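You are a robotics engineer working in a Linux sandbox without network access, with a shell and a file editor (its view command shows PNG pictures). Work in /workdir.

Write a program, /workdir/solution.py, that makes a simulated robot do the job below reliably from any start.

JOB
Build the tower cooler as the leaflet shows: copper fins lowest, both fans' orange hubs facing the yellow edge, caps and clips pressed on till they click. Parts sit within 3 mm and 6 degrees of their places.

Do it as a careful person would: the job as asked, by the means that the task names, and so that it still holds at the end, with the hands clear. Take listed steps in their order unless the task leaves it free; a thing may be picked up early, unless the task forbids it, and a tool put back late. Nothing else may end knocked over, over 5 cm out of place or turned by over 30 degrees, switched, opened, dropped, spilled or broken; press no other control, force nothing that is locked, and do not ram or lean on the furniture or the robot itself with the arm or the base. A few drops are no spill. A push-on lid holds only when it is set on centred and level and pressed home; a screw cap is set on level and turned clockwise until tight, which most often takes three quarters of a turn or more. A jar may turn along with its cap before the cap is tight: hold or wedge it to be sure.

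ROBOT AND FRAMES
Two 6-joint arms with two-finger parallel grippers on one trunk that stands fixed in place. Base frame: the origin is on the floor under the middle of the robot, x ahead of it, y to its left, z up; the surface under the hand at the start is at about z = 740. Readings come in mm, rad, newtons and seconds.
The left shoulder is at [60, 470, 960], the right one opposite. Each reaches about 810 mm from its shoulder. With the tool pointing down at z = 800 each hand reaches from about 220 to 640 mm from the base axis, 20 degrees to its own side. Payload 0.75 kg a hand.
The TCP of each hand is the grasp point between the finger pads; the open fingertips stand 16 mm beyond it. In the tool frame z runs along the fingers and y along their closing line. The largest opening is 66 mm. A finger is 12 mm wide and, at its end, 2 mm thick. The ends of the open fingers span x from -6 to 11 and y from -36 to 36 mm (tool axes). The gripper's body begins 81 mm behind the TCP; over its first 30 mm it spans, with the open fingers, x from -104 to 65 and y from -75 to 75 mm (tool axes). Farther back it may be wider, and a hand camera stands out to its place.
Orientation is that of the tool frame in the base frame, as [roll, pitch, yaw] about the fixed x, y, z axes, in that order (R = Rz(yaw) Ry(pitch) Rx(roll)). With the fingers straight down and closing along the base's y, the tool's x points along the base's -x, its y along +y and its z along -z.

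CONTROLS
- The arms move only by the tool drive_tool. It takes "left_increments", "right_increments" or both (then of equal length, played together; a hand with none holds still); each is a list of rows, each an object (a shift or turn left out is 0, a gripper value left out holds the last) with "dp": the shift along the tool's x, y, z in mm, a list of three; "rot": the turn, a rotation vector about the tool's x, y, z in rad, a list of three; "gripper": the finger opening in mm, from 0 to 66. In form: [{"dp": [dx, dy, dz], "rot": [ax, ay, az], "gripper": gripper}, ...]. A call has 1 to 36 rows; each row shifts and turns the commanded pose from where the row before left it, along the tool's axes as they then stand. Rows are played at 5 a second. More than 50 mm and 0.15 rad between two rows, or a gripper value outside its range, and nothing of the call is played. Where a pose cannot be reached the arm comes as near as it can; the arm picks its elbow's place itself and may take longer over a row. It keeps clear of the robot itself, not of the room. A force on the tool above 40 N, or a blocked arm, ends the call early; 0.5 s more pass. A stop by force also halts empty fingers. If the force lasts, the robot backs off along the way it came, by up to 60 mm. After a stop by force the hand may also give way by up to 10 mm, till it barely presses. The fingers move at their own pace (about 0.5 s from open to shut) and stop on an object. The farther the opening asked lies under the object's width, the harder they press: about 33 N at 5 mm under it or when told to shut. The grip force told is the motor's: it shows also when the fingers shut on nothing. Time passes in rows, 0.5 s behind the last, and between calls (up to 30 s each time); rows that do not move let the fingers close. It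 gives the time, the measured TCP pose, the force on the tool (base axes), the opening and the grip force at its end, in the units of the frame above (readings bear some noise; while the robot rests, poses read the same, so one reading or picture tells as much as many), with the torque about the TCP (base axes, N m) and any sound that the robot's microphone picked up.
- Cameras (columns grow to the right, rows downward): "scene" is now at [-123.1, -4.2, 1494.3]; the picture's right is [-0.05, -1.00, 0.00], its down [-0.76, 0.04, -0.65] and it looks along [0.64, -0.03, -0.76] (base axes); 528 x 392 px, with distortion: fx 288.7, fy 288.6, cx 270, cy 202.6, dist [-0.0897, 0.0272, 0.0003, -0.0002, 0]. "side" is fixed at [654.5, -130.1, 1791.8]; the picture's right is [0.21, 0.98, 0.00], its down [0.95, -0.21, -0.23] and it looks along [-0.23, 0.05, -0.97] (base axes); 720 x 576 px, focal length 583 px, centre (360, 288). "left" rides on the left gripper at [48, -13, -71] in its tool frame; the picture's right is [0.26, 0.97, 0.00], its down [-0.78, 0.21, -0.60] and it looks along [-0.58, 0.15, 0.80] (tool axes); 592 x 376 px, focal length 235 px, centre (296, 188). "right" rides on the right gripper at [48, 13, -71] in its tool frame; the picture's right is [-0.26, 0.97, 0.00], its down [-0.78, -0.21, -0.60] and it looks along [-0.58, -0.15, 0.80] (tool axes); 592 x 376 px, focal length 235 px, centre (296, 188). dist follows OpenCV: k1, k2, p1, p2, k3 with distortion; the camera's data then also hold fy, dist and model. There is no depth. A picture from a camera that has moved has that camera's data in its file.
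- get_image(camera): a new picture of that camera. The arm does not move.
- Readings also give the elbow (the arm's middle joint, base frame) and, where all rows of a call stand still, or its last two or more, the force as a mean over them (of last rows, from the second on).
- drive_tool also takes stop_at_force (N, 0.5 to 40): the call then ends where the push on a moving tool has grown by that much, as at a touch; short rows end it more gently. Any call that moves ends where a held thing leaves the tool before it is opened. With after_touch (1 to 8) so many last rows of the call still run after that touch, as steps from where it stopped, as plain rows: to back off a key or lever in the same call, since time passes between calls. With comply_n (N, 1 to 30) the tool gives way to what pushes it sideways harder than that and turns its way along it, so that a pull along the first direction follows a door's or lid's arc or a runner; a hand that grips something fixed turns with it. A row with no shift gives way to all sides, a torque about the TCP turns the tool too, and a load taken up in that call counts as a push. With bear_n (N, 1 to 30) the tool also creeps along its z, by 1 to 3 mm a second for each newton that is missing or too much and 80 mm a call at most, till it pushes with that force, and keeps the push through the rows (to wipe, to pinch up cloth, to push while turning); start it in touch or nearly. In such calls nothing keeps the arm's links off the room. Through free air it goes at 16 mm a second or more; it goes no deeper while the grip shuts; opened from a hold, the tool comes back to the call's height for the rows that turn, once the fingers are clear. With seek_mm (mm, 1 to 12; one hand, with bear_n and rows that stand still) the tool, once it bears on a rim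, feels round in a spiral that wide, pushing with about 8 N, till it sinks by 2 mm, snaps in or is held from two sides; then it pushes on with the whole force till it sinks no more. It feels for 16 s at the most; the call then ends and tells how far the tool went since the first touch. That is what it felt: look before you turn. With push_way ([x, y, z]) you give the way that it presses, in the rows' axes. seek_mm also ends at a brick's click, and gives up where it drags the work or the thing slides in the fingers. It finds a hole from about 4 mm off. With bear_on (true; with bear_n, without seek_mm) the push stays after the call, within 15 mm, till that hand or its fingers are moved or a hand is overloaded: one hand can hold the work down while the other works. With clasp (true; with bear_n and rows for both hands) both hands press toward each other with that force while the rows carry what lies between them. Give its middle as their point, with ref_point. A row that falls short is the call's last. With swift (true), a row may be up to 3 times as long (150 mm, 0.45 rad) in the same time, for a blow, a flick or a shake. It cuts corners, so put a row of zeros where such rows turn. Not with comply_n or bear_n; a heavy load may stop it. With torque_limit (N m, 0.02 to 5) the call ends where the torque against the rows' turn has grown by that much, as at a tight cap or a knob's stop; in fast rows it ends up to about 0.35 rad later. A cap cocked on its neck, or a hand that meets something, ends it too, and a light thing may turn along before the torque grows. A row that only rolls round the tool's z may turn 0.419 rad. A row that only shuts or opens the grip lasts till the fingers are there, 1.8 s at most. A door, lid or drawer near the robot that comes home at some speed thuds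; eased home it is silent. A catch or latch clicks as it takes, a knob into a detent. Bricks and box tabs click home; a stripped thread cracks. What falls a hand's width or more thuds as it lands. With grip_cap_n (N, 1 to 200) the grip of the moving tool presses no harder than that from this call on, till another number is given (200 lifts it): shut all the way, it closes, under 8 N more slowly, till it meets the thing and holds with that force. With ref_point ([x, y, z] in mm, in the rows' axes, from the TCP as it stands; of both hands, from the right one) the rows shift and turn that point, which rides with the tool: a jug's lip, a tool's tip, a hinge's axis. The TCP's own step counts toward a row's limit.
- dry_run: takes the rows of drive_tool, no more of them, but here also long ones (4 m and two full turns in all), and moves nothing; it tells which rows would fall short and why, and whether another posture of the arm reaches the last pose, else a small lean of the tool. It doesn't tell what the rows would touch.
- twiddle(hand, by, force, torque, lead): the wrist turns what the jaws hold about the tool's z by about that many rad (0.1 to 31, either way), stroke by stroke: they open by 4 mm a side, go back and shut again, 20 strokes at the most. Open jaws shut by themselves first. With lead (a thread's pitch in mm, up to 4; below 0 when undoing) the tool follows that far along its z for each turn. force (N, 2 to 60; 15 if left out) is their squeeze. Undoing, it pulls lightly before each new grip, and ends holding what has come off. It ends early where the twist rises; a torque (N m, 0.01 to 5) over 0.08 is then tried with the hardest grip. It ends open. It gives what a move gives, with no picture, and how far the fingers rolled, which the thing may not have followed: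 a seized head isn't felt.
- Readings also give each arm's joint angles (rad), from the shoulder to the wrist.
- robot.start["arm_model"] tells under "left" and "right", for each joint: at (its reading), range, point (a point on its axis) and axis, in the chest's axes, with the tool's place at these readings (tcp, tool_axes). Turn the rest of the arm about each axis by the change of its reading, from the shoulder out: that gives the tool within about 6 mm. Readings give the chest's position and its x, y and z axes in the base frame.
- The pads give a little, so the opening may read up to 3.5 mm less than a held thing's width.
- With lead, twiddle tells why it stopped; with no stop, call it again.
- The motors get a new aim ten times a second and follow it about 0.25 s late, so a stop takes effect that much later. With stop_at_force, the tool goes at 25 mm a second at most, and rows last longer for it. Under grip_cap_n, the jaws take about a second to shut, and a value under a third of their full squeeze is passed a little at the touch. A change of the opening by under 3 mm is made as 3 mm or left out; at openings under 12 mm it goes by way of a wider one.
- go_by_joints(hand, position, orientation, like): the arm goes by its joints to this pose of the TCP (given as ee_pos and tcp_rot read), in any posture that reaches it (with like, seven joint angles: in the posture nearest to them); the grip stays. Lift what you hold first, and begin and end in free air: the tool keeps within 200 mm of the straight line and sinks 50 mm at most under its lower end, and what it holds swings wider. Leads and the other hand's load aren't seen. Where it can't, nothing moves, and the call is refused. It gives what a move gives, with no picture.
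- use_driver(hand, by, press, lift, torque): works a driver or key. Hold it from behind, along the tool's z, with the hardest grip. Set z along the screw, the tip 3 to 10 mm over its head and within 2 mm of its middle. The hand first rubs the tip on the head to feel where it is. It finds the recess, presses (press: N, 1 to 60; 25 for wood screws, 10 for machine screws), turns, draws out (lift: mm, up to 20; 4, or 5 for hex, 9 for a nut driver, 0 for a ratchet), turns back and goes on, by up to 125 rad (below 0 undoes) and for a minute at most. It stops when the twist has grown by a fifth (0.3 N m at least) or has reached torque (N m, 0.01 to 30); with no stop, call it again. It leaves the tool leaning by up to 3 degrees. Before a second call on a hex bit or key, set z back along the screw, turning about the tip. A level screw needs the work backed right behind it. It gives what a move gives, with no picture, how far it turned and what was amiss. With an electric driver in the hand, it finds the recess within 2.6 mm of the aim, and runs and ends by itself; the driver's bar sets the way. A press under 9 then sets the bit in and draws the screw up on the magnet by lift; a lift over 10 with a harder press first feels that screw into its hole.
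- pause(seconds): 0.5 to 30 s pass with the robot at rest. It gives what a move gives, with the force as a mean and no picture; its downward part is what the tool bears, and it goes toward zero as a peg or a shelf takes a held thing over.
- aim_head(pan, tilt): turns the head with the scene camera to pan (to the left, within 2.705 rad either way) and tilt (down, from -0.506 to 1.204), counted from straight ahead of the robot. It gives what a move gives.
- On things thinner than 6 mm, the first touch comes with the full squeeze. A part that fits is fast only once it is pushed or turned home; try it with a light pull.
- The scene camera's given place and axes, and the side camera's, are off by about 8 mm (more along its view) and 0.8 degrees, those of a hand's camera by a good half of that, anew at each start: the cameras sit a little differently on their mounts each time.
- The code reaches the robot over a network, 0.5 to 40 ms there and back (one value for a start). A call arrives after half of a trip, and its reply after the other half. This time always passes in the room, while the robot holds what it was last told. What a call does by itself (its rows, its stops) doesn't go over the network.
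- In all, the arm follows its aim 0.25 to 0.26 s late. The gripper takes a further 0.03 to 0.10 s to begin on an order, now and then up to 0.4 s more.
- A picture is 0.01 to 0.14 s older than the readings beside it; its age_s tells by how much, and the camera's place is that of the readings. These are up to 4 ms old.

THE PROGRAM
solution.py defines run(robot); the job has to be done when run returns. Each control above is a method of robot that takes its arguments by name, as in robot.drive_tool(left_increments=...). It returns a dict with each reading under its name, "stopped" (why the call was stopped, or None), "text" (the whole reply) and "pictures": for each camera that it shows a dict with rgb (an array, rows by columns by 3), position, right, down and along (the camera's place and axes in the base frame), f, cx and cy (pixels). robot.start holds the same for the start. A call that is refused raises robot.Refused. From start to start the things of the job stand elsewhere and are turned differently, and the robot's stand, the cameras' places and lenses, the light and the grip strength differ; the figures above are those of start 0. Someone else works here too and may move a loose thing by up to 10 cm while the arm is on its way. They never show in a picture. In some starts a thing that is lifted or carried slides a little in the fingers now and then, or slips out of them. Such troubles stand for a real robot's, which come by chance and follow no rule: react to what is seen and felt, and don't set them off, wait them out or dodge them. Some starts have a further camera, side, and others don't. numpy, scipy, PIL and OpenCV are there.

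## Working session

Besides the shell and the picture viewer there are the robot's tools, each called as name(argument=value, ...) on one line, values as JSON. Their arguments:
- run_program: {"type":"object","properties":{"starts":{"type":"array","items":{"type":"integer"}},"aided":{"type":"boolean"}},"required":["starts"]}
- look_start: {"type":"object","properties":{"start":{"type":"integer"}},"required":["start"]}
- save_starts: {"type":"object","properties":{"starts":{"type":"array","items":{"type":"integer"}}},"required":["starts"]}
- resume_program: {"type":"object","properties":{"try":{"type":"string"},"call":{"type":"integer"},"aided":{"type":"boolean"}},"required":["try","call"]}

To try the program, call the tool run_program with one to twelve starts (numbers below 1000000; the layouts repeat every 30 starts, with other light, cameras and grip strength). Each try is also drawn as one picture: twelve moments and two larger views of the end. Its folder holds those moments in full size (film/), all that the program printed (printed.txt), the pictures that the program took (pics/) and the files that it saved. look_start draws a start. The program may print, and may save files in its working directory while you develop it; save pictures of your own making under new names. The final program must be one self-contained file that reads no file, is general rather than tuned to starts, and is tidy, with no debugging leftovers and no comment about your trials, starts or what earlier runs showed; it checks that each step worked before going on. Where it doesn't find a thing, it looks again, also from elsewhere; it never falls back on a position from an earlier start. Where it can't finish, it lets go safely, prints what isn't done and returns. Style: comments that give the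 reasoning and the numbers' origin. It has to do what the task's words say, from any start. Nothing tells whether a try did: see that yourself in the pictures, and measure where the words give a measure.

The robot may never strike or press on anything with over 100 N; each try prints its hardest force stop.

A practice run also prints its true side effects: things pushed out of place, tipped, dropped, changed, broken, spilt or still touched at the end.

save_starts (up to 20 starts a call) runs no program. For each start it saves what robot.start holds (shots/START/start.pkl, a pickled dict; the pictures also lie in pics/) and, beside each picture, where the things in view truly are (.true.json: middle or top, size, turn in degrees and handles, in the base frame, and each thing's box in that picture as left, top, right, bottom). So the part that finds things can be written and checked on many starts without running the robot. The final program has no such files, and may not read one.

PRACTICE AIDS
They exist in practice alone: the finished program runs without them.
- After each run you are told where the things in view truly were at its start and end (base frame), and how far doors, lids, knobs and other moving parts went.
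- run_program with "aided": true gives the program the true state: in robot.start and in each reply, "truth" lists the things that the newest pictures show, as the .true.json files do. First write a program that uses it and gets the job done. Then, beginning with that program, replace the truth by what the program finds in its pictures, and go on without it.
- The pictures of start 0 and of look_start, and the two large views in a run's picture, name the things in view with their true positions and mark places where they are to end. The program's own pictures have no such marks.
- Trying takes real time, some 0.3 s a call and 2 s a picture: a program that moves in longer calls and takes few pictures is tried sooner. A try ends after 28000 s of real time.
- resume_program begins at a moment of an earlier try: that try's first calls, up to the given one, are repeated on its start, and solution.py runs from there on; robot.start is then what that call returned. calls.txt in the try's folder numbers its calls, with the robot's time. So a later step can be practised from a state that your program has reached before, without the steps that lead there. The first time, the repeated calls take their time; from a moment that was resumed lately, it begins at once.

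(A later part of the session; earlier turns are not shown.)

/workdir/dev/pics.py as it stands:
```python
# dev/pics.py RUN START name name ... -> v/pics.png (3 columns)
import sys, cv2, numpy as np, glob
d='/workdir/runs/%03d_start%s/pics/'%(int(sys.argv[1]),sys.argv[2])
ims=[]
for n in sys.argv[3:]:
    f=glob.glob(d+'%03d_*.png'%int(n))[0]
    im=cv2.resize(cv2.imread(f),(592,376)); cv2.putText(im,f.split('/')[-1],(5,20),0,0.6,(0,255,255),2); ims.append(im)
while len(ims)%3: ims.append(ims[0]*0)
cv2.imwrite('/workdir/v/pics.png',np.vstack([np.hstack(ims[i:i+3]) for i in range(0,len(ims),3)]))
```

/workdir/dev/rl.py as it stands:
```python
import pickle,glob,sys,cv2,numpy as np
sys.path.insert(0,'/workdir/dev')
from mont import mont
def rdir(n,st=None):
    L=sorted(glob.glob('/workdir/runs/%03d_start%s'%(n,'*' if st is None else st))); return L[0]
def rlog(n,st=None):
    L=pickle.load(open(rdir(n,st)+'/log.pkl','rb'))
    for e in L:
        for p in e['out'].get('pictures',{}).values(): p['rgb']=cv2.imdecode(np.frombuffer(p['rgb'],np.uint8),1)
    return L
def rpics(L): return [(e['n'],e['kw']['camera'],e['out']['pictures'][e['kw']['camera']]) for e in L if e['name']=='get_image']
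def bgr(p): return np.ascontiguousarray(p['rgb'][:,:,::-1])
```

View /workdir/v/pics.png

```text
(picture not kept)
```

```bash
cd /workdir && cat src/l_fitting.py src/m_job.py
```

```text
# ======================================================================================
# Fitting a part to the tower.  The rods' pointed tips catch a hole from 1.5 mm off, and the
# pockets' sloping rims a fan from 2 mm off.  The arm gives by about 1 mm for each newton,
# so aiming some millimetres past a rim is a gentle way to feel whether the load got by it.
# ======================================================================================
NUDGES = [(0, 0)] * 3 + [(1.3, 0), (-1.3, 0), (0, 1.3), (0, -1.3)]      # fresh looks first, then a little aside


class Fitter(Hauler):
    def vantages(self, arm, T, point):
        """Up to three different poses near T, the best first, from which the camera fixes this point of the
        tower as it looks past the load.  The load should not be held out toward the bench's edge for that."""
        picture, options = copy.copy(arm.picture), [(np.inf, T)]
        lever, safe = np.c_[np.eye(3), np.cross(np.eye(3), point)][:2], max((T @ arm.grasp)[0, 3] - self.brink, 0)
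        for aside in lattice((-50, -25, 0, 25, 60, 100), range(-125, 126, 25), (0, 30)):
            pose = shift(*aside[0] * unit(T[:3, 0] * (1, 1, 0)) + aside[1] * T[:3, 1] + aside[2] * UP) @ T
            if not arm.reaches(pose, 3):
                continue
            picture.camera = pose @ arm.mount
            e = picture.edges_of(self.tower, self.core.pose, [(SHAPES[arm.load.kind], pose @ arm.grasp)])
            if len(e) > 40:
                J = picture.linearise(e, self.core.pose)[2]
                variance = inv(J.T @ (J * e[:, 13:]) / 9 + np.diag(np.array([10, 10, 1.5, 0.004, 0.004, 0.1]) ** -2.0))
                doubt = np.trace(lever @ variance @ lever.T) + (0.004 * norm(aside)) ** 2
                options.append((doubt + 0.04 * max((T - pose)[0, 3] - safe, 0), pose))
        chosen = []
        for _, pose in sorted(options, key=lambda option: option[0]):
            if len(chosen) < 3 and all(norm((pose - other)[:2, 3]) > 45 for other in chosen):
                chosen.append(pose)
        return chosen

    def seated(self, arm, seat):
        """The hand's pose with its load on this seat."""
        return self.core.pose @ seat @ inv(arm.grasp)

    def height_over(self, arm, T):
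        return (arm.pose @ arm.grasp - T @ arm.grasp)[2, 3]

    def take_aim(self, arm, seat, entry, attempt):
        """Look at the load and the tower from over the place where they first meet, `entry` above the seat.
        The same view would give the same error again, so the next attempt takes another."""
        poses = self.vantages(arm, shift(z=entry + 18) @ self.seated(arm, seat), seat[:3, 3] + entry * UP)
        self.other(arm).park()
        arm.travel(poses[attempt % len(poses)])
        picture = self.regard_load(arm)
        if not self.measure(picture, self.core, 10, (-4, 0, 4), [(SHAPES[arm.load.kind], arm.pose @ arm.grasp)], least=0.45):
            raise self.lose(self.core)

    def hover(self, arm, T, entry):
        """Come down to just over `entry`.  Ever smaller steps keep the joints' friction on one side,
        so that each step can correct the last."""
        for height in (16, 11, 8, 6, 4.5, 3, 2):
            arm.move(shift(z=entry + height) @ T, pace=15)
            miss = (arm.pose @ arm.grasp - T @ arm.grasp)[:3, 3]
            if height <= 6 and norm(miss[:2]) < 0.5:
                break
        print("   hover h", height, "miss", miss - entry * UP)

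    def sinks(self, arm, T, height, slack):
        """Lower the load to this height over pose T; whether it gets within `slack` of it."""
        arm.move(shift(z=height) @ T, pace=5 if self.height_over(arm, T) - height < 25 else 10, free=False)
        print("   sinks to %.1f: %.1f" % (height, self.height_over(arm, T)), (offset(T, arm.pose) * (1, 1, 0, 57, 57, 57))[[0, 1, 3, 4, 5]], arm.clicked)
        return self.height_over(arm, T) < height + slack

    def thread(self, arm, seat):
        """Slide a plate down the six rods."""
        entry = ROD_TOP - seat[2, 3]
        for attempt, nudge in enumerate(NUDGES):
            self.take_aim(arm, seat, entry, attempt)
            T = self.seated(arm, seat @ shift(*nudge))
            self.hover(arm, T, entry)
            if self.sinks(arm, T, entry - 9, 4.5) and (self.sinks(arm, T, -3, 6.5) or self.sinks(arm, T, -10, 13.5)):
                return
            arm.move(shift(z=entry + 18) @ T, pace=10)
        raise Trouble("the %s does not go onto the rods" % arm.load.kind)

    def stir(self, arm, T, force, radius):
        """Bear down from the present height over pose T and circle, which lets a load slide off a slope or a ledge."""
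        T, k = shift(z=(arm.pose - T)[2, 3]) @ T, np.arange(13)
        places = radius * np.minimum(1, (12 - k) / 4)[:, None] * np.c_[np.cos(k * np.pi / 4), np.sin(k * np.pi / 4)]
        arm.follow([arm.joints_for(shift(*place) @ T) for place in places], free=False, press=force)

    def works_down(self, arm, T, force, radius, height):
        """Stir for as long as the load keeps sinking; whether it gets down to this height over pose T."""
        stalls = 0
        while stalls < 2:
            before = self.height_over(arm, T)
            self.stir(arm, T, force, radius + stalls)
            print("   stir %.1f -> %.1f" % (before, self.height_over(arm, T)), (arm.pose - T)[:2, 3], arm.reply[arm.side + "_force"], arm.clicked)
            if self.height_over(arm, T) < height:
                return True
            stalls += before - self.height_over(arm, T) < 1
        return False

    def creep(self, arm, T, height):
        """Lower the load toward this height over pose T, in steps so small that a contact does not
        push the hand aside; how far above it the load stays."""
        before, now = np.inf, self.height_over(arm, T)
        while now > height + 1 and before - now > 0.8:
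            arm.move(shift(z=max(now - 4, height - 1)) @ T, pace=5, free=False)
            before, now = now, self.height_over(arm, T)
        print("   hop %.1f" % now, (inv(self.core.pose) @ arm.pose @ arm.grasp)[:2, 3], arm.reply[arm.side + "_force"])
        return now - height

    def hangs_level(self, arm):
        """A fan that rests on a corner, or a clip that rests on one leg, swings in the fingers and only seems to sink."""
        self.regard_load(arm)
        print("   hangs", arm.load.kind, lean(arm.pose @ arm.grasp) / DEG)
        return lean(arm.pose @ arm.grasp) < 4 * DEG

    def slot(self, arm, seat):
        """Lower a fan into its pocket.  It keeps clear of the packs, whose edges would catch it, steps
        inward to miss the pocket's rim, and then outward to miss the deck's edge."""
        def place(outward):
            return self.seated(arm, shift(along, (outward + aside) * np.sign(seat[1, 3])) @ seat)

        entry, rim = STACK_TOP - seat[2, 3], POCKET_DEPTH
        for attempt, tries in enumerate(([(0, 0), (0, 1.2), (1.5, 0), (-1.5, 0)], [(0, 0), (0, -1.2), (3, 0), (-3, 0)])):
            along = aside = 0
            self.take_aim(arm, seat, entry, attempt)
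            self.hover(arm, place(3.5), entry)
            for along, aside in tries if self.sinks(arm, place(3.5), entry - 10, 5) else ():
                self.hover(arm, place(2.5), rim)
                arm.move(shift(z=rim - 0.5) @ place(0.5), pace=5, free=False)
                if self.creep(arm, place(0.3), rim - 4) < 1.8:
                    arm.move(shift(z=rim - 4) @ place(1.8), free=False)
                    if (self.creep(arm, place(1.8), 0) < 3 or self.works_down(arm, place(1.8), 4, 1.5, 3)) and self.hangs_level(arm):
                        return
            arm.move(shift(z=entry + 18) @ place(3.5), pace=12)
        raise Trouble("the fan does not go into its pocket")

    def push(self, arm, T, forces):
        """Push straight down over pose T with each force in turn, until there is a click."""
        for force in forces:
            if arm.clicked or abs(arm.reply[arm.side + "_force"][2]) > 33:      # the robot stops itself at 40 N
                break
            q = arm.joints_for(shift(z=(arm.pose - T)[2, 3]) @ T)
            lead = arm.strain(q, -force * UP)
            arm.drive([q - sag(q) + lead + np.clip(lead / 0.01, -1, 1) * PLAY] * 2)
            print("   push", force, (arm.pose - T)[:3, 3], arm.reply[arm.side + "_force"], arm.opening, arm.clicked)
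        arm.relax()

    def snap_on(self, arm, seat):
        """Put a cap or a clip on its rod, and push as hard as the pads' friction allows."""
        entry = ROD_TOP - seat[2, 3]
        first = entry + 5 * (arm.load.kind == "clip")       # its legs meet the fans before that
        arm.clicked = False
        for attempt, nudge in enumerate(NUDGES):
            self.take_aim(arm, seat, first, attempt)
            T = self.seated(arm, seat) @ shift(*nudge)
            self.hover(arm, T, first)
            self.sinks(arm, T, entry - 3, 0)
            # A cap that is pushed while it sits on the rod's point cocks; a clip is kept square by its legs.
            if self.works_down(arm, T, 3, 1.5, 3.5) or self.height_over(arm, T) < 5 or arm.clicked or arm.load.kind == "clip":
                self.push(arm, T, (6, 9, 12, 14))
                if arm.clicked or self.height_over(arm, T) < 4 and (arm.load.kind == "cap" or self.hangs_level(arm)):
                    return
            arm.move(shift(z=first + 18) @ T, pace=10)
        raise Trouble("the %s does not go onto its rod" % arm.load.kind)

    def press_home(self, arm, kind, seat):
        """Press on the top with the shut fingertips.  Their lower corner goes on the middle, or the part would cock."""
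        pose, T = self.core.pose @ seat, self.seated(arm, seat)
        corner = min(carry(T, [TIP + (x, 0, 0.057 * x) for x in (-4.5, 4.5)]), key=lambda point: point[2])
        T = shift(*np.r_[pose[:2, 3], corners_of(kind, pose)[:, 2].max()] - corner) @ T
        self.other(arm).park()
        arm.travel(shift(z=22) @ T, grip=0)
        self.hover(arm, T, 3)
        arm.move(T, pace=4, free=False)
        self.push(arm, T, (6, 10, 14, 18, 22, 26, 30))
        arm.move(shift(z=22) @ T)

    def tug(self, arm, seat):
        """Grip the part on its rod and pull lightly; whether it is fast.  If not, push it on afresh."""
        T = self.core.pose @ seat @ inv(arm.held)
        arm.move(shift(z=25) @ T, grip=arm.hold.width + 9)
        self.hover(arm, T, 0)
        arm.move(shift(z=0.5) @ T, free=False)
        arm.set_grip(0)
        T = arm.pose
        arm.move(shift(z=5.5) @ T, pace=3, free=False)
        rise = (arm.pose - T)[2, 3]
        print("   tug", rise, arm.opening, arm.reply[arm.side + "_force"])
        if rise > 2.5:
            self.works_down(arm, T, 3, 1, 2)
        self.push(arm, T, (6, 9, 12, 14))
        arm.set_grip(arm.hold.width + 9)
        arm.move(shift(z=25) @ T)
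        return rise < 2

    def snaps_home(self, arm, kind, seat):
        """Press on a cap or a clip until it has clicked or proves fast; whether it does."""
        for _ in range(3):
            with contextlib.suppress(Trouble):      # the robot's own stop on force only ends one press
                if not arm.clicked:
                    self.press_home(arm, kind, seat)
                if arm.clicked or self.tug(arm, seat):
                    return True
        return arm.clicked

    def views_of_seat(self, arm, kind, seat):
        """Pictures of a seat: from where the hand has let go, and then from the sides.  Only its face shows how a fan stands."""
        pose = self.core.pose @ seat
        arm.travel(arm.drawn_in(shift(z=ROD_TOP - seat[2, 3] + 20) @ self.seated(arm, seat)), floor=TABLE + ROD_TOP + 18)
        if kind != "fan":
            yield self.look(arm)
        inward = heading(self.core.pose, 1) + np.pi * (seat[1, 3] > 0)
        for aside in (0, 0.7, -0.7):
            looker = min(self.arms, key=lambda arm: abs(wrap(inward + aside - np.arctan2(*(pose[:2, 3] - arm.shoulder[:2])[::-1]))))
            yield self.view(looker, corners_of(kind, pose).mean(0), 190, inward + aside)

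    def over_seat(self, arm, kind, seat):
        """Look for a part on its seat, above it, or (a fan) with one end on the pocket's wall; a sighting, or None."""
        places = [shift(z=rise) for rise in np.arange(0, POCKET_DEPTH + 4 if kind == "fan" else ROD_TOP - seat[2, 3] + 4, 5)]
        if kind == "fan":
            places += [shift(end * x, 0, 7) @ turn(y=-end * swing * DEG) for end in (-1, 1) for x, swing in ((3, 6), (5, 11), (12, 11), (22, 13))]
        elif kind in PLATES:    # if it is missing, the layer below looks just like it
            places.append(shift(z=-LAYER))
        least = 0.55
        for picture in filter(None, self.views_of_seat(arm, kind, seat)):
            self.measure(picture, self.core, 8, (0,), [(SHAPES[kind], self.core.pose @ seat)])
            home, screens = self.core.pose @ seat, [(self.tower, self.core.pose)]
            fits = [picture.fit(SHAPES[kind], home @ place, (2, 1.5, 2.5, 0.03, 0.03, 0.02), screens=screens) for place in places]
            fit = max(fits, key=lambda fit: fit.share + 0.1 * (fit is fits[0]))
            print("   over_seat", kind, round(fit.share, 2), round(fit.seen), fits.index(fit), offset(home, fit.pose) * (1, 1, 1, 57, 57, 57))
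            if fit.share > least and (fit.pose - home)[2, 3] > -LAYER / 4:
                return Sighting(picture, kind, fit, screens)
            least = max(least, fit.share)       # a poorer view does not overrule one that shows the seat empty
        return None

    def is_on(self, arm, part, seat, felt):
        """Whether a part that has left the hand is on its seat; if not, it is loose again.  What was
        felt to go on is doubted only if it is seen elsewhere."""
        def near():
            home = self.core.pose @ seat
            print("   near", offset(home, part.pose) * (1, 1, 1, 57, 57, 57))
            return (norm(middle(part) - centre_of(part.kind, home)) < (4.5 if part.kind == "fan" or not felt else 7)
                    and (part.kind != "fan" or norm(offset(home, part.pose)[3:]) < 5 * DEG))

        sighting = self.over_seat(arm, part.kind, seat)
        if sighting is None:
            felt &= part.kind not in PLATES     # these always show well
            if self.find_again(part, everywhere=not felt):
                return False
            if not felt:
                raise Failure("a %s has been dropped and cannot be found" % part.kind)
            return True
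        part.lay(sighting.pose, False)
        if near() and sighting.hub > -0.3:
            return True
        # One picture tells a distance poorly.
        if part.kind != "cap" and (near() if self.examine(part, [[sighting]]) else felt):
            return True
        self.loose.append(part)
        return False


# ======================================================================================
# The job.  These are the leaflet's steps, each with its seat on the core.
# ======================================================================================
STEPS = ([("cradle", shift(z=BLOCK_TOP))]
         + [(kind, shift(z=BLOCK_TOP + CRADLE_DECK + LAYER * k)) for k, kind in enumerate(["copper"] * 2 + ["aluminium"] * 4 + ["cover"])]
         + [("cap", shift(x, y, SOCKET_SEAT)) for x, y in PIPES]
         + [("fan", shift(0, y, BLOCK_TOP + POCKET_FLOOR)) for y in (-POCKET_Y, POCKET_Y)]
         + [("clip", shift(x, y, SOCKET_SEAT)) for x, y in POSTS])


class Builder(Fitter):
    def fit_part(self, kind, seat):
        """Fetch a part, put it on, and check it.  Only then does it count as part of the tower."""
        turns = {"fan": (0,), "cap": range(0, 360, 15)}.get(kind, (0, 180))     # those that make no difference
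        arm, goal = self.fetch(kind, [(0, self.core.pose @ seat @ turn(z=a * DEG)) for a in turns], ROD_TOP - seat[2, 3] + 22)
        part, seat, felt = arm.load, inv(self.core.pose) @ goal, True
        try:
            {"cap": self.snap_on, "clip": self.snap_on, "fan": self.slot}.get(kind, self.thread)(arm, seat)
        except Trouble:
            if arm.holds_on() or norm((arm.pose @ arm.grasp - self.core.pose @ seat)[:2, 3]) > 40:
                raise
            felt = False        # it slipped out over the tower, and may have fallen into place
        part.pose = self.core.pose @ seat
        self.lost.append(part)
        self.let_go(arm, 8)
        on = (kind in ("cap", "clip") and arm.clicked) or self.is_on(arm, part, seat, felt)
        self.lost.remove(part)
        if on and kind in ("cap", "clip") and not self.snaps_home(arm, kind, seat):
            self.loose.append(part)     # it is taken off and looked at afresh
            self.set_aside(part, NOWHERE)
            self.lose(part)
            raise Trouble("the %s does not click" % kind)
        if on:
            self.add_to_tower(kind, seat)

    def withdraw(self):
        """After trouble: note what has slipped away, and draw empty hands back."""
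        for arm in self.arms:
            if arm.load is not None:
                for _ in range(2):      # the robot ends the first call at once if it only then finds the part gone
                    with contextlib.suppress(Trouble):
                        arm.set_grip(0)
                if arm.holds_on():
                    continue
                part, arm.load = arm.load, None
                part.pose = arm.pose @ arm.grasp
                self.lost.append(part)
            elif arm.grip == 0 and arm.opening > 1:
                arm.set_grip(min(WIDEST, arm.opening + 10))
            if norm((arm.pose - self.other(arm).pose)[:3, 3]) < 150:
                arm.move(arm.drawn_in(arm.pose @ shift(z=-60)), pace=15)
            elif arm.lowest(arm.pose) < CRUISE - 10:
                arm.move(arm.raised(arm.pose), pace=15)

    def ways_down(self, arm):
        """How the load can be set on the mat: as nearly upright as the grip allows, or at last just as it hangs.
        If it has slid up the fingers, their tips meet the mat for it."""
        kind = arm.load.kind
        rests = [on_mat(kind, tilt) for tilt in (0, 10, 90, 100, 180)] + [pointing_down(0.0) @ arm.grasp]
        rests = [shift(z=TABLE - arm.lowest(rest @ inv(arm.grasp))) @ rest for rest in rests]
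        return [rest for rest in rests[:-1] if corners_of(kind, rest)[:, 2].min() < TABLE + 5] + rests[-1:]

    def unload(self):
        """Set down what is still in hand, if possible not where a lost part may have got to."""
        unsure = sum((footprint(part.kind, part.pose, 100) for part in self.lost), NOWHERE)
        for arm in [arm for arm in self.arms if arm.load is not None]:
            for reserved, rest in itertools.product((unsure, NOWHERE), self.ways_down(arm)):
                _, goal = self.best_goal(arm, arm.grasp, arm.hold.width, self.handy_spots(arm.load, rest, reserved, arm), 25)
                if goal is not None:
                    self.put(arm, goal)
                    break
            else:
                raise Failure("there is no room to set the %s down" % arm.load.kind)

    def recover(self, kind):
        """Get back to a state in which the hands are empty, and the parts' places are known and fit for a grip.
        Trouble with a part that can wait is left for later: it may be easier once others are gone."""
        self.withdraw()
        self.unload()
        for _ in range(15):
            for part in sorted(self.lost, key=lambda part: part is not self.core):
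                if self.find_again(part, everywhere=part.kind in ("core", kind)):
                    self.lost.remove(part)
                    self.sited &= part is not self.core
                elif part is self.core:
                    raise Failure("the core cannot be found")
            if not any(self.set_right(part) for part in self.loose if part.awkward):
                return
        raise Failure("a part has fallen and cannot be set right")

    def build(self):
        self.survey()
        for number, (kind, seat) in enumerate(STEPS):
            self.do_step(number, kind, seat)

    def do_step(self, number, kind, seat):
        for attempt in range(30):
            try:
                if attempt or self.lost:
                    self.recover(kind)
                if not self.sited:
                    self.site_core()
                if len(self.built) == number:
                    self.fit_part(kind, seat)
                if len(self.built) > number:
                    return
            except Trouble as trouble:
                print("Once more, as %s." % trouble)
        raise Failure("the %s could not be put on" % kind)

    def stand_back(self):
        """Set down whatever is in hand, and fold the arms clear of the work."""
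        for _ in range(4):
            with contextlib.suppress(Trouble):
                self.withdraw()
                self.unload()
                for arm in self.arms:
                    arm.park()
                return
        raise Failure("the hands cannot be drawn clear")
```

```bash
cd /workdir && cat runs/093_start355/printed.txt | cut -c1-200; wc -l runs/093_start355/calls.txt; tail -5 runs/093_start355/calls.txt | cut -c1-300; cat dev/cl.py | head -30; ls runs/093_start355/pics/*.png | xargs -n1 basename | sort -n | tail -90 | tr '\n' ' '
```

```text
Once more, as the fingers met something beside the core.
Once more, as the fingers met something beside the core.
Once more, as the fingers met something beside the clip.
Once more, as the clip is not where it was.
Once more, as the clip is not where it was.
Once more, as the clip is not where it was.
Once more, as the clip does not click.
Once more, as the fingers missed the clip.
Once more, as the clip is not where it was.
Once more, as the clip is not where it was.
The cooler is built.
1296 runs/093_start355/calls.txt
1292 1840.2 s drive_tool
1293 1841.3 s drive_tool
1294 1843.1 s drive_tool
1295 1844.6 s drive_tool
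1296 1848.8 s drive_tool
import sys; sys.path.insert(0,'/workdir/dev')
from rl import *
n,st,a=int(sys.argv[1]),int(sys.argv[2]),int(sys.argv[3]); b=int(sys.argv[4]) if len(sys.argv)>4 else 10**6
L=rlog(n,st); ims=[]; lab=[]
if a<0: a+=L[-1]['n']
for e in L:
    if not a<=e['n']<=b: continue
    o=e['out']
    if e['name']=='get_image': ims.append(bgr(o['pictures'][e['kw']['camera']])); lab.append(e['n']); print(e['n'],'pic',e['kw']['camera']); continue
    for h in('left','right'):
        if h+'_increments' in e['kw']:
            R=e['kw'][h+'_increments']; snd=[l for l in o['text'].split('\n') if 'sound' in l.lower() or 'heard' in l.lower() or 'click' in l.lower()]
            print(e['n'],h[0],len(R),'d',np.sum([r.get('dp',[0,0,0]) for r in R],0).round(1),'pos',o[h+'_ee_pos'],'F',o[h+'_force'],'w',o[h+'_gripper_width'],o[h+'_grasp_force'],{k:v for k,v in e['kw'].items() if 'incr' not in k} or '',o['stopped'] or '',snd or '')
if ims: mont(ims[-9:],3,'/workdir/v/cl.png',labels=lab[-9:])
776_right.png 779_left.png 782_left.png 788_left.png 790_left.png 813_left.png 817_left.png 821_right.png 823_right.png 829_right.png 831_right.png 833_left.png 835_left.png 845_left.png 847_left.png 866_right.png 868_right.png 875_right.png 877_right.png 884_right.png 888_right.png 894_right.png 897_right.png 900_left.png 902_left.png 905_right.png 907_right.png 909_right.png 911_right.png 913_right.png 915_right.png 918_right.png 920_right.png 922_right.png 925_right.png 927_right.png 929_right.png 931_right.png 934_right.png 936_right.png 938_right.png 940_right.png 942_right.png 944_right.png 946_right.png 952_right.png 954_right.png 968_right.png 971_right.png 1082_right.png 1084_right.png 1090_right.png 1092_right.png 1098_right.png 1101_right.png 1103_right.png 1105_right.png 1107_right.png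 1109_right.png 1118_right.png 1120_right.png 1126_right.png 1128_right.png 1140_right.png 1143_right.png 1250_right.png 1252_right.png 1258_right.png 1261_right.png 1267_right.png 1270_right.png 1272_right.png 1274_right.png 1276_right.png 1278_right.png 1280_right.png 1282_right.png 1285_right.png 1287_right.png 1289_right.png 1291_right.png 1293_right.png 1295_right.png 1297_right.png 1299_right.png 1301_right.png 1307_right.png 1309_right.png 1325_right.png 1328_right.png 
```

View /workdir/runs/093_start355/film.png

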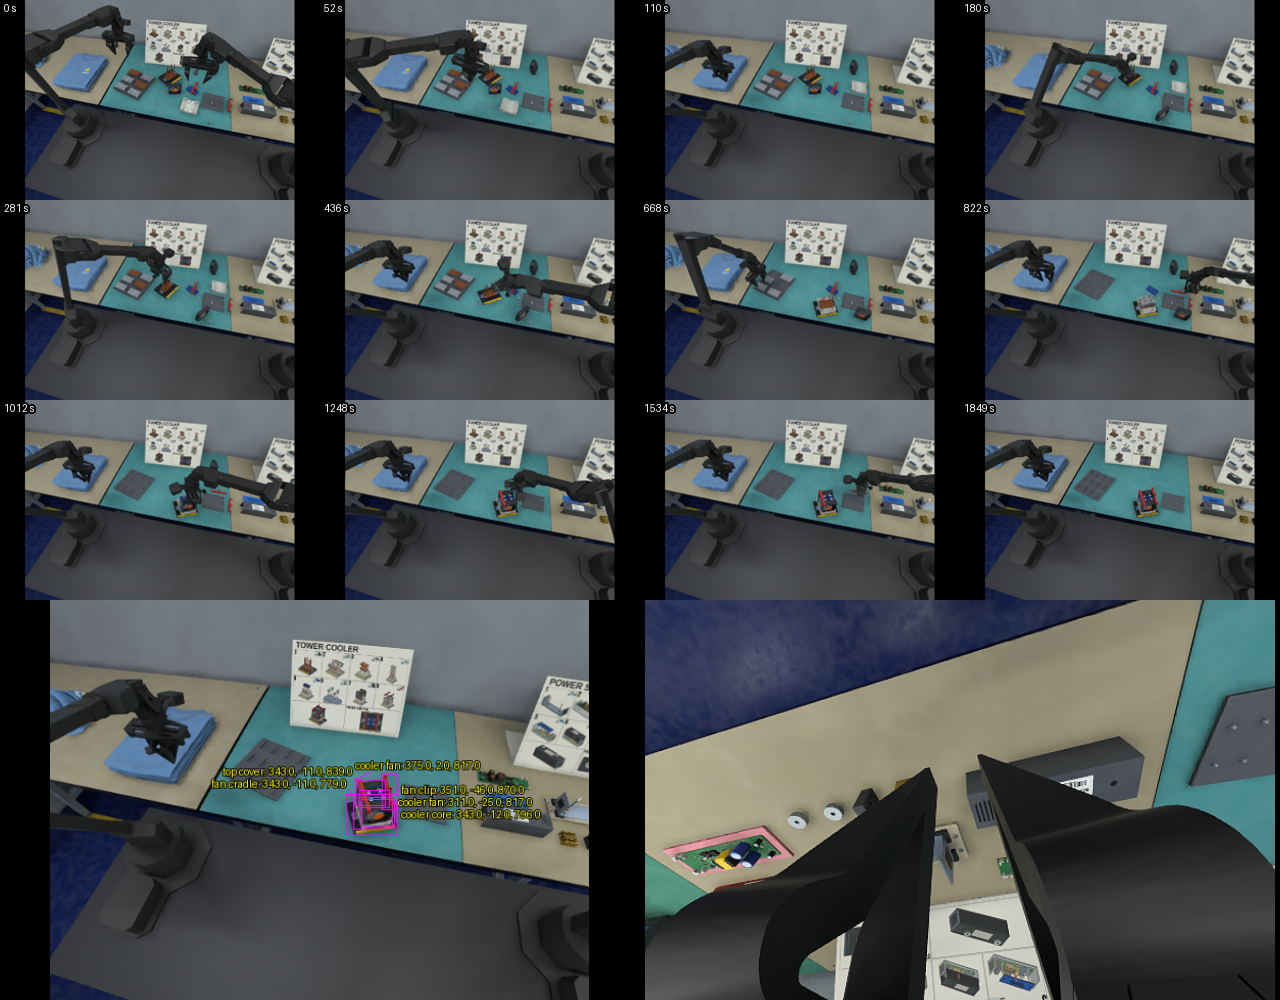

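```bash
cd /workdir && python dev/pics.py 093 355 952 954 968 971 1082 1084 1140 1143 1250 1307 1309 1325 1328 1252 1258; sed -n '1255,1296p' runs/093_start355/calls.txt | tr '\n' ';' | cut -c1-1500
```

```text
1255 1807.5 s drive_tool;1256 1808.6 s drive_tool;1257 1809.5 s drive_tool;1258 1809.5 s get_image;1259 1811.1 s drive_tool;1260 1811.8 s drive_tool;1261 1811.9 s get_image;1262 1813.3 s drive_tool;1263 1814.1 s drive_tool;1264 1814.8 s drive_tool;1265 1815.5 s drive_tool;1266 1816.3 s drive_tool;1267 1817.0 s drive_tool;1268 1817.8 s drive_tool;1269 1818.6 s drive_tool;1270 1820.5 s drive_tool;1271 1821.5 s drive_tool;1272 1822.4 s drive_tool;1273 1823.3 s drive_tool;1274 1824.2 s drive_tool;1275 1825.2 s drive_tool;1276 1826.1 s drive_tool;1277 1826.8 s drive_tool;1278 1827.6 s drive_tool;1279 1828.3 s drive_tool;1280 1829.0 s drive_tool;1281 1829.8 s drive_tool;1282 1830.5 s drive_tool;1283 1831.2 s drive_tool;1284 1832.0 s drive_tool;1285 1832.7 s drive_tool;1286 1833.4 s drive_tool;1287 1835.0 s drive_tool;1288 1836.5 s drive_tool;1289 1837.4 s drive_tool;1290 1838.3 s drive_tool;1291 1839.3 s drive_tool;1292 1840.2 s drive_tool;1293 1841.3 s drive_tool;1294 1843.1 s drive_tool;1295 1844.6 s drive_tool;1296 1848.8 s drive_tool;
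```

View /workdir/v/pics.png

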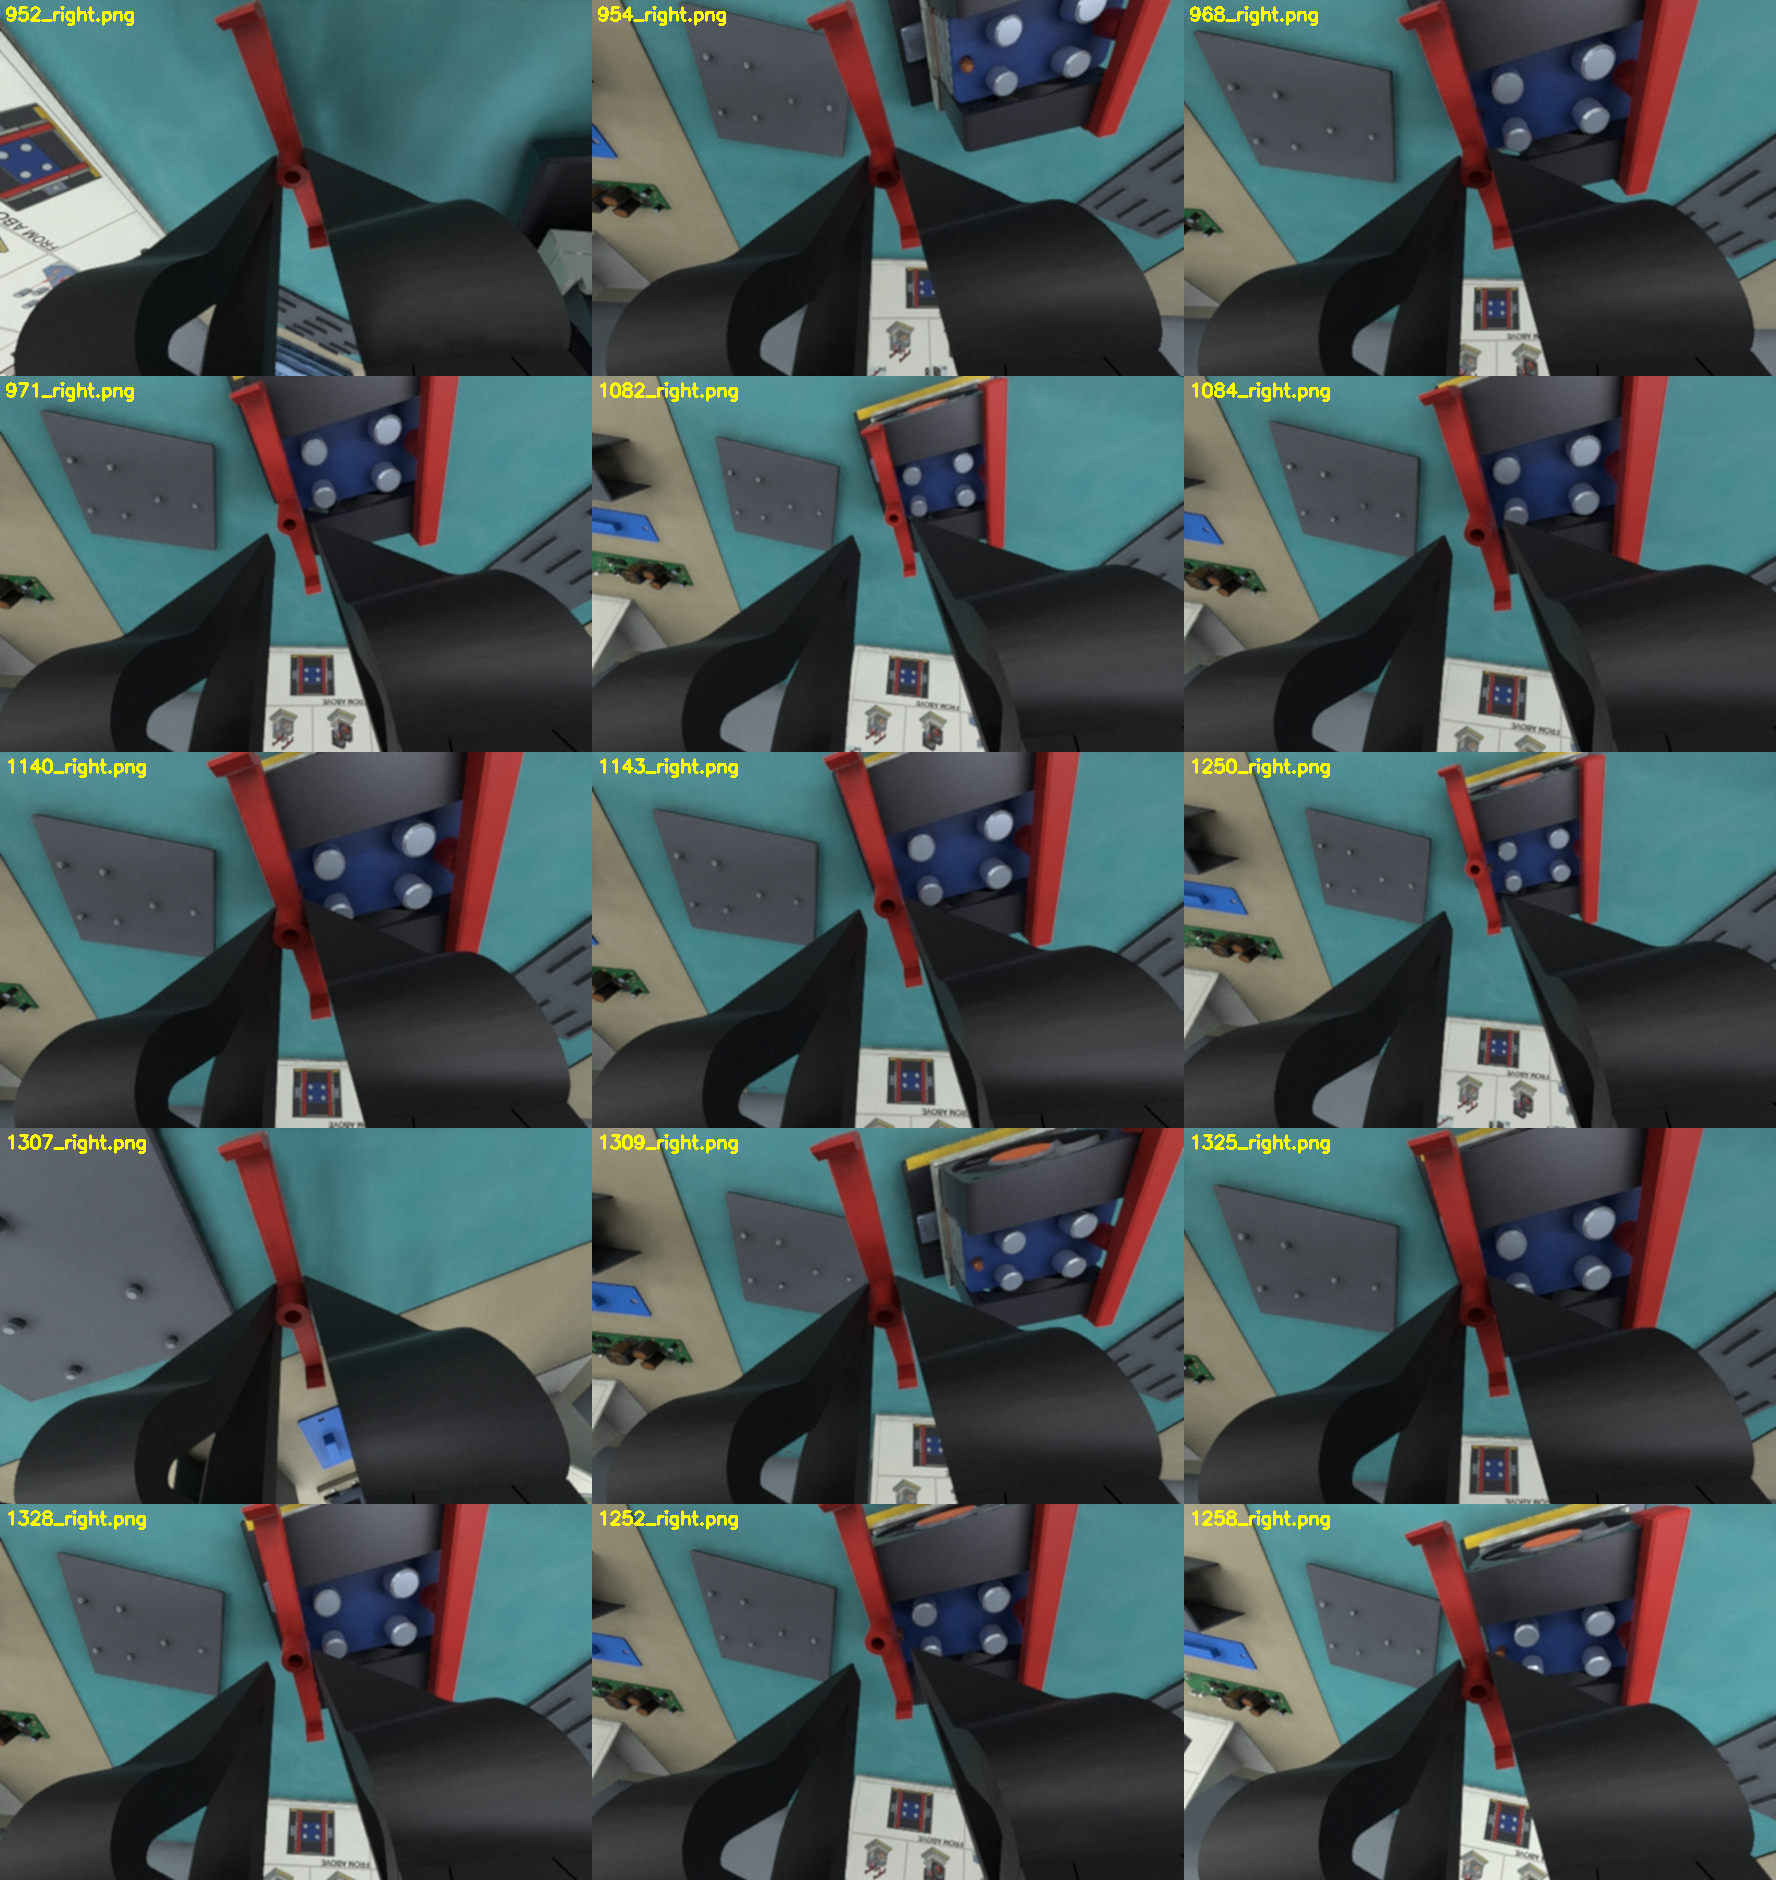

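```bash
cd /workdir && python dev/pics.py 093 355 866 868 875 877 884 888 894 897 905 938 940 942 944 946 952
```

```text
(no output)
```

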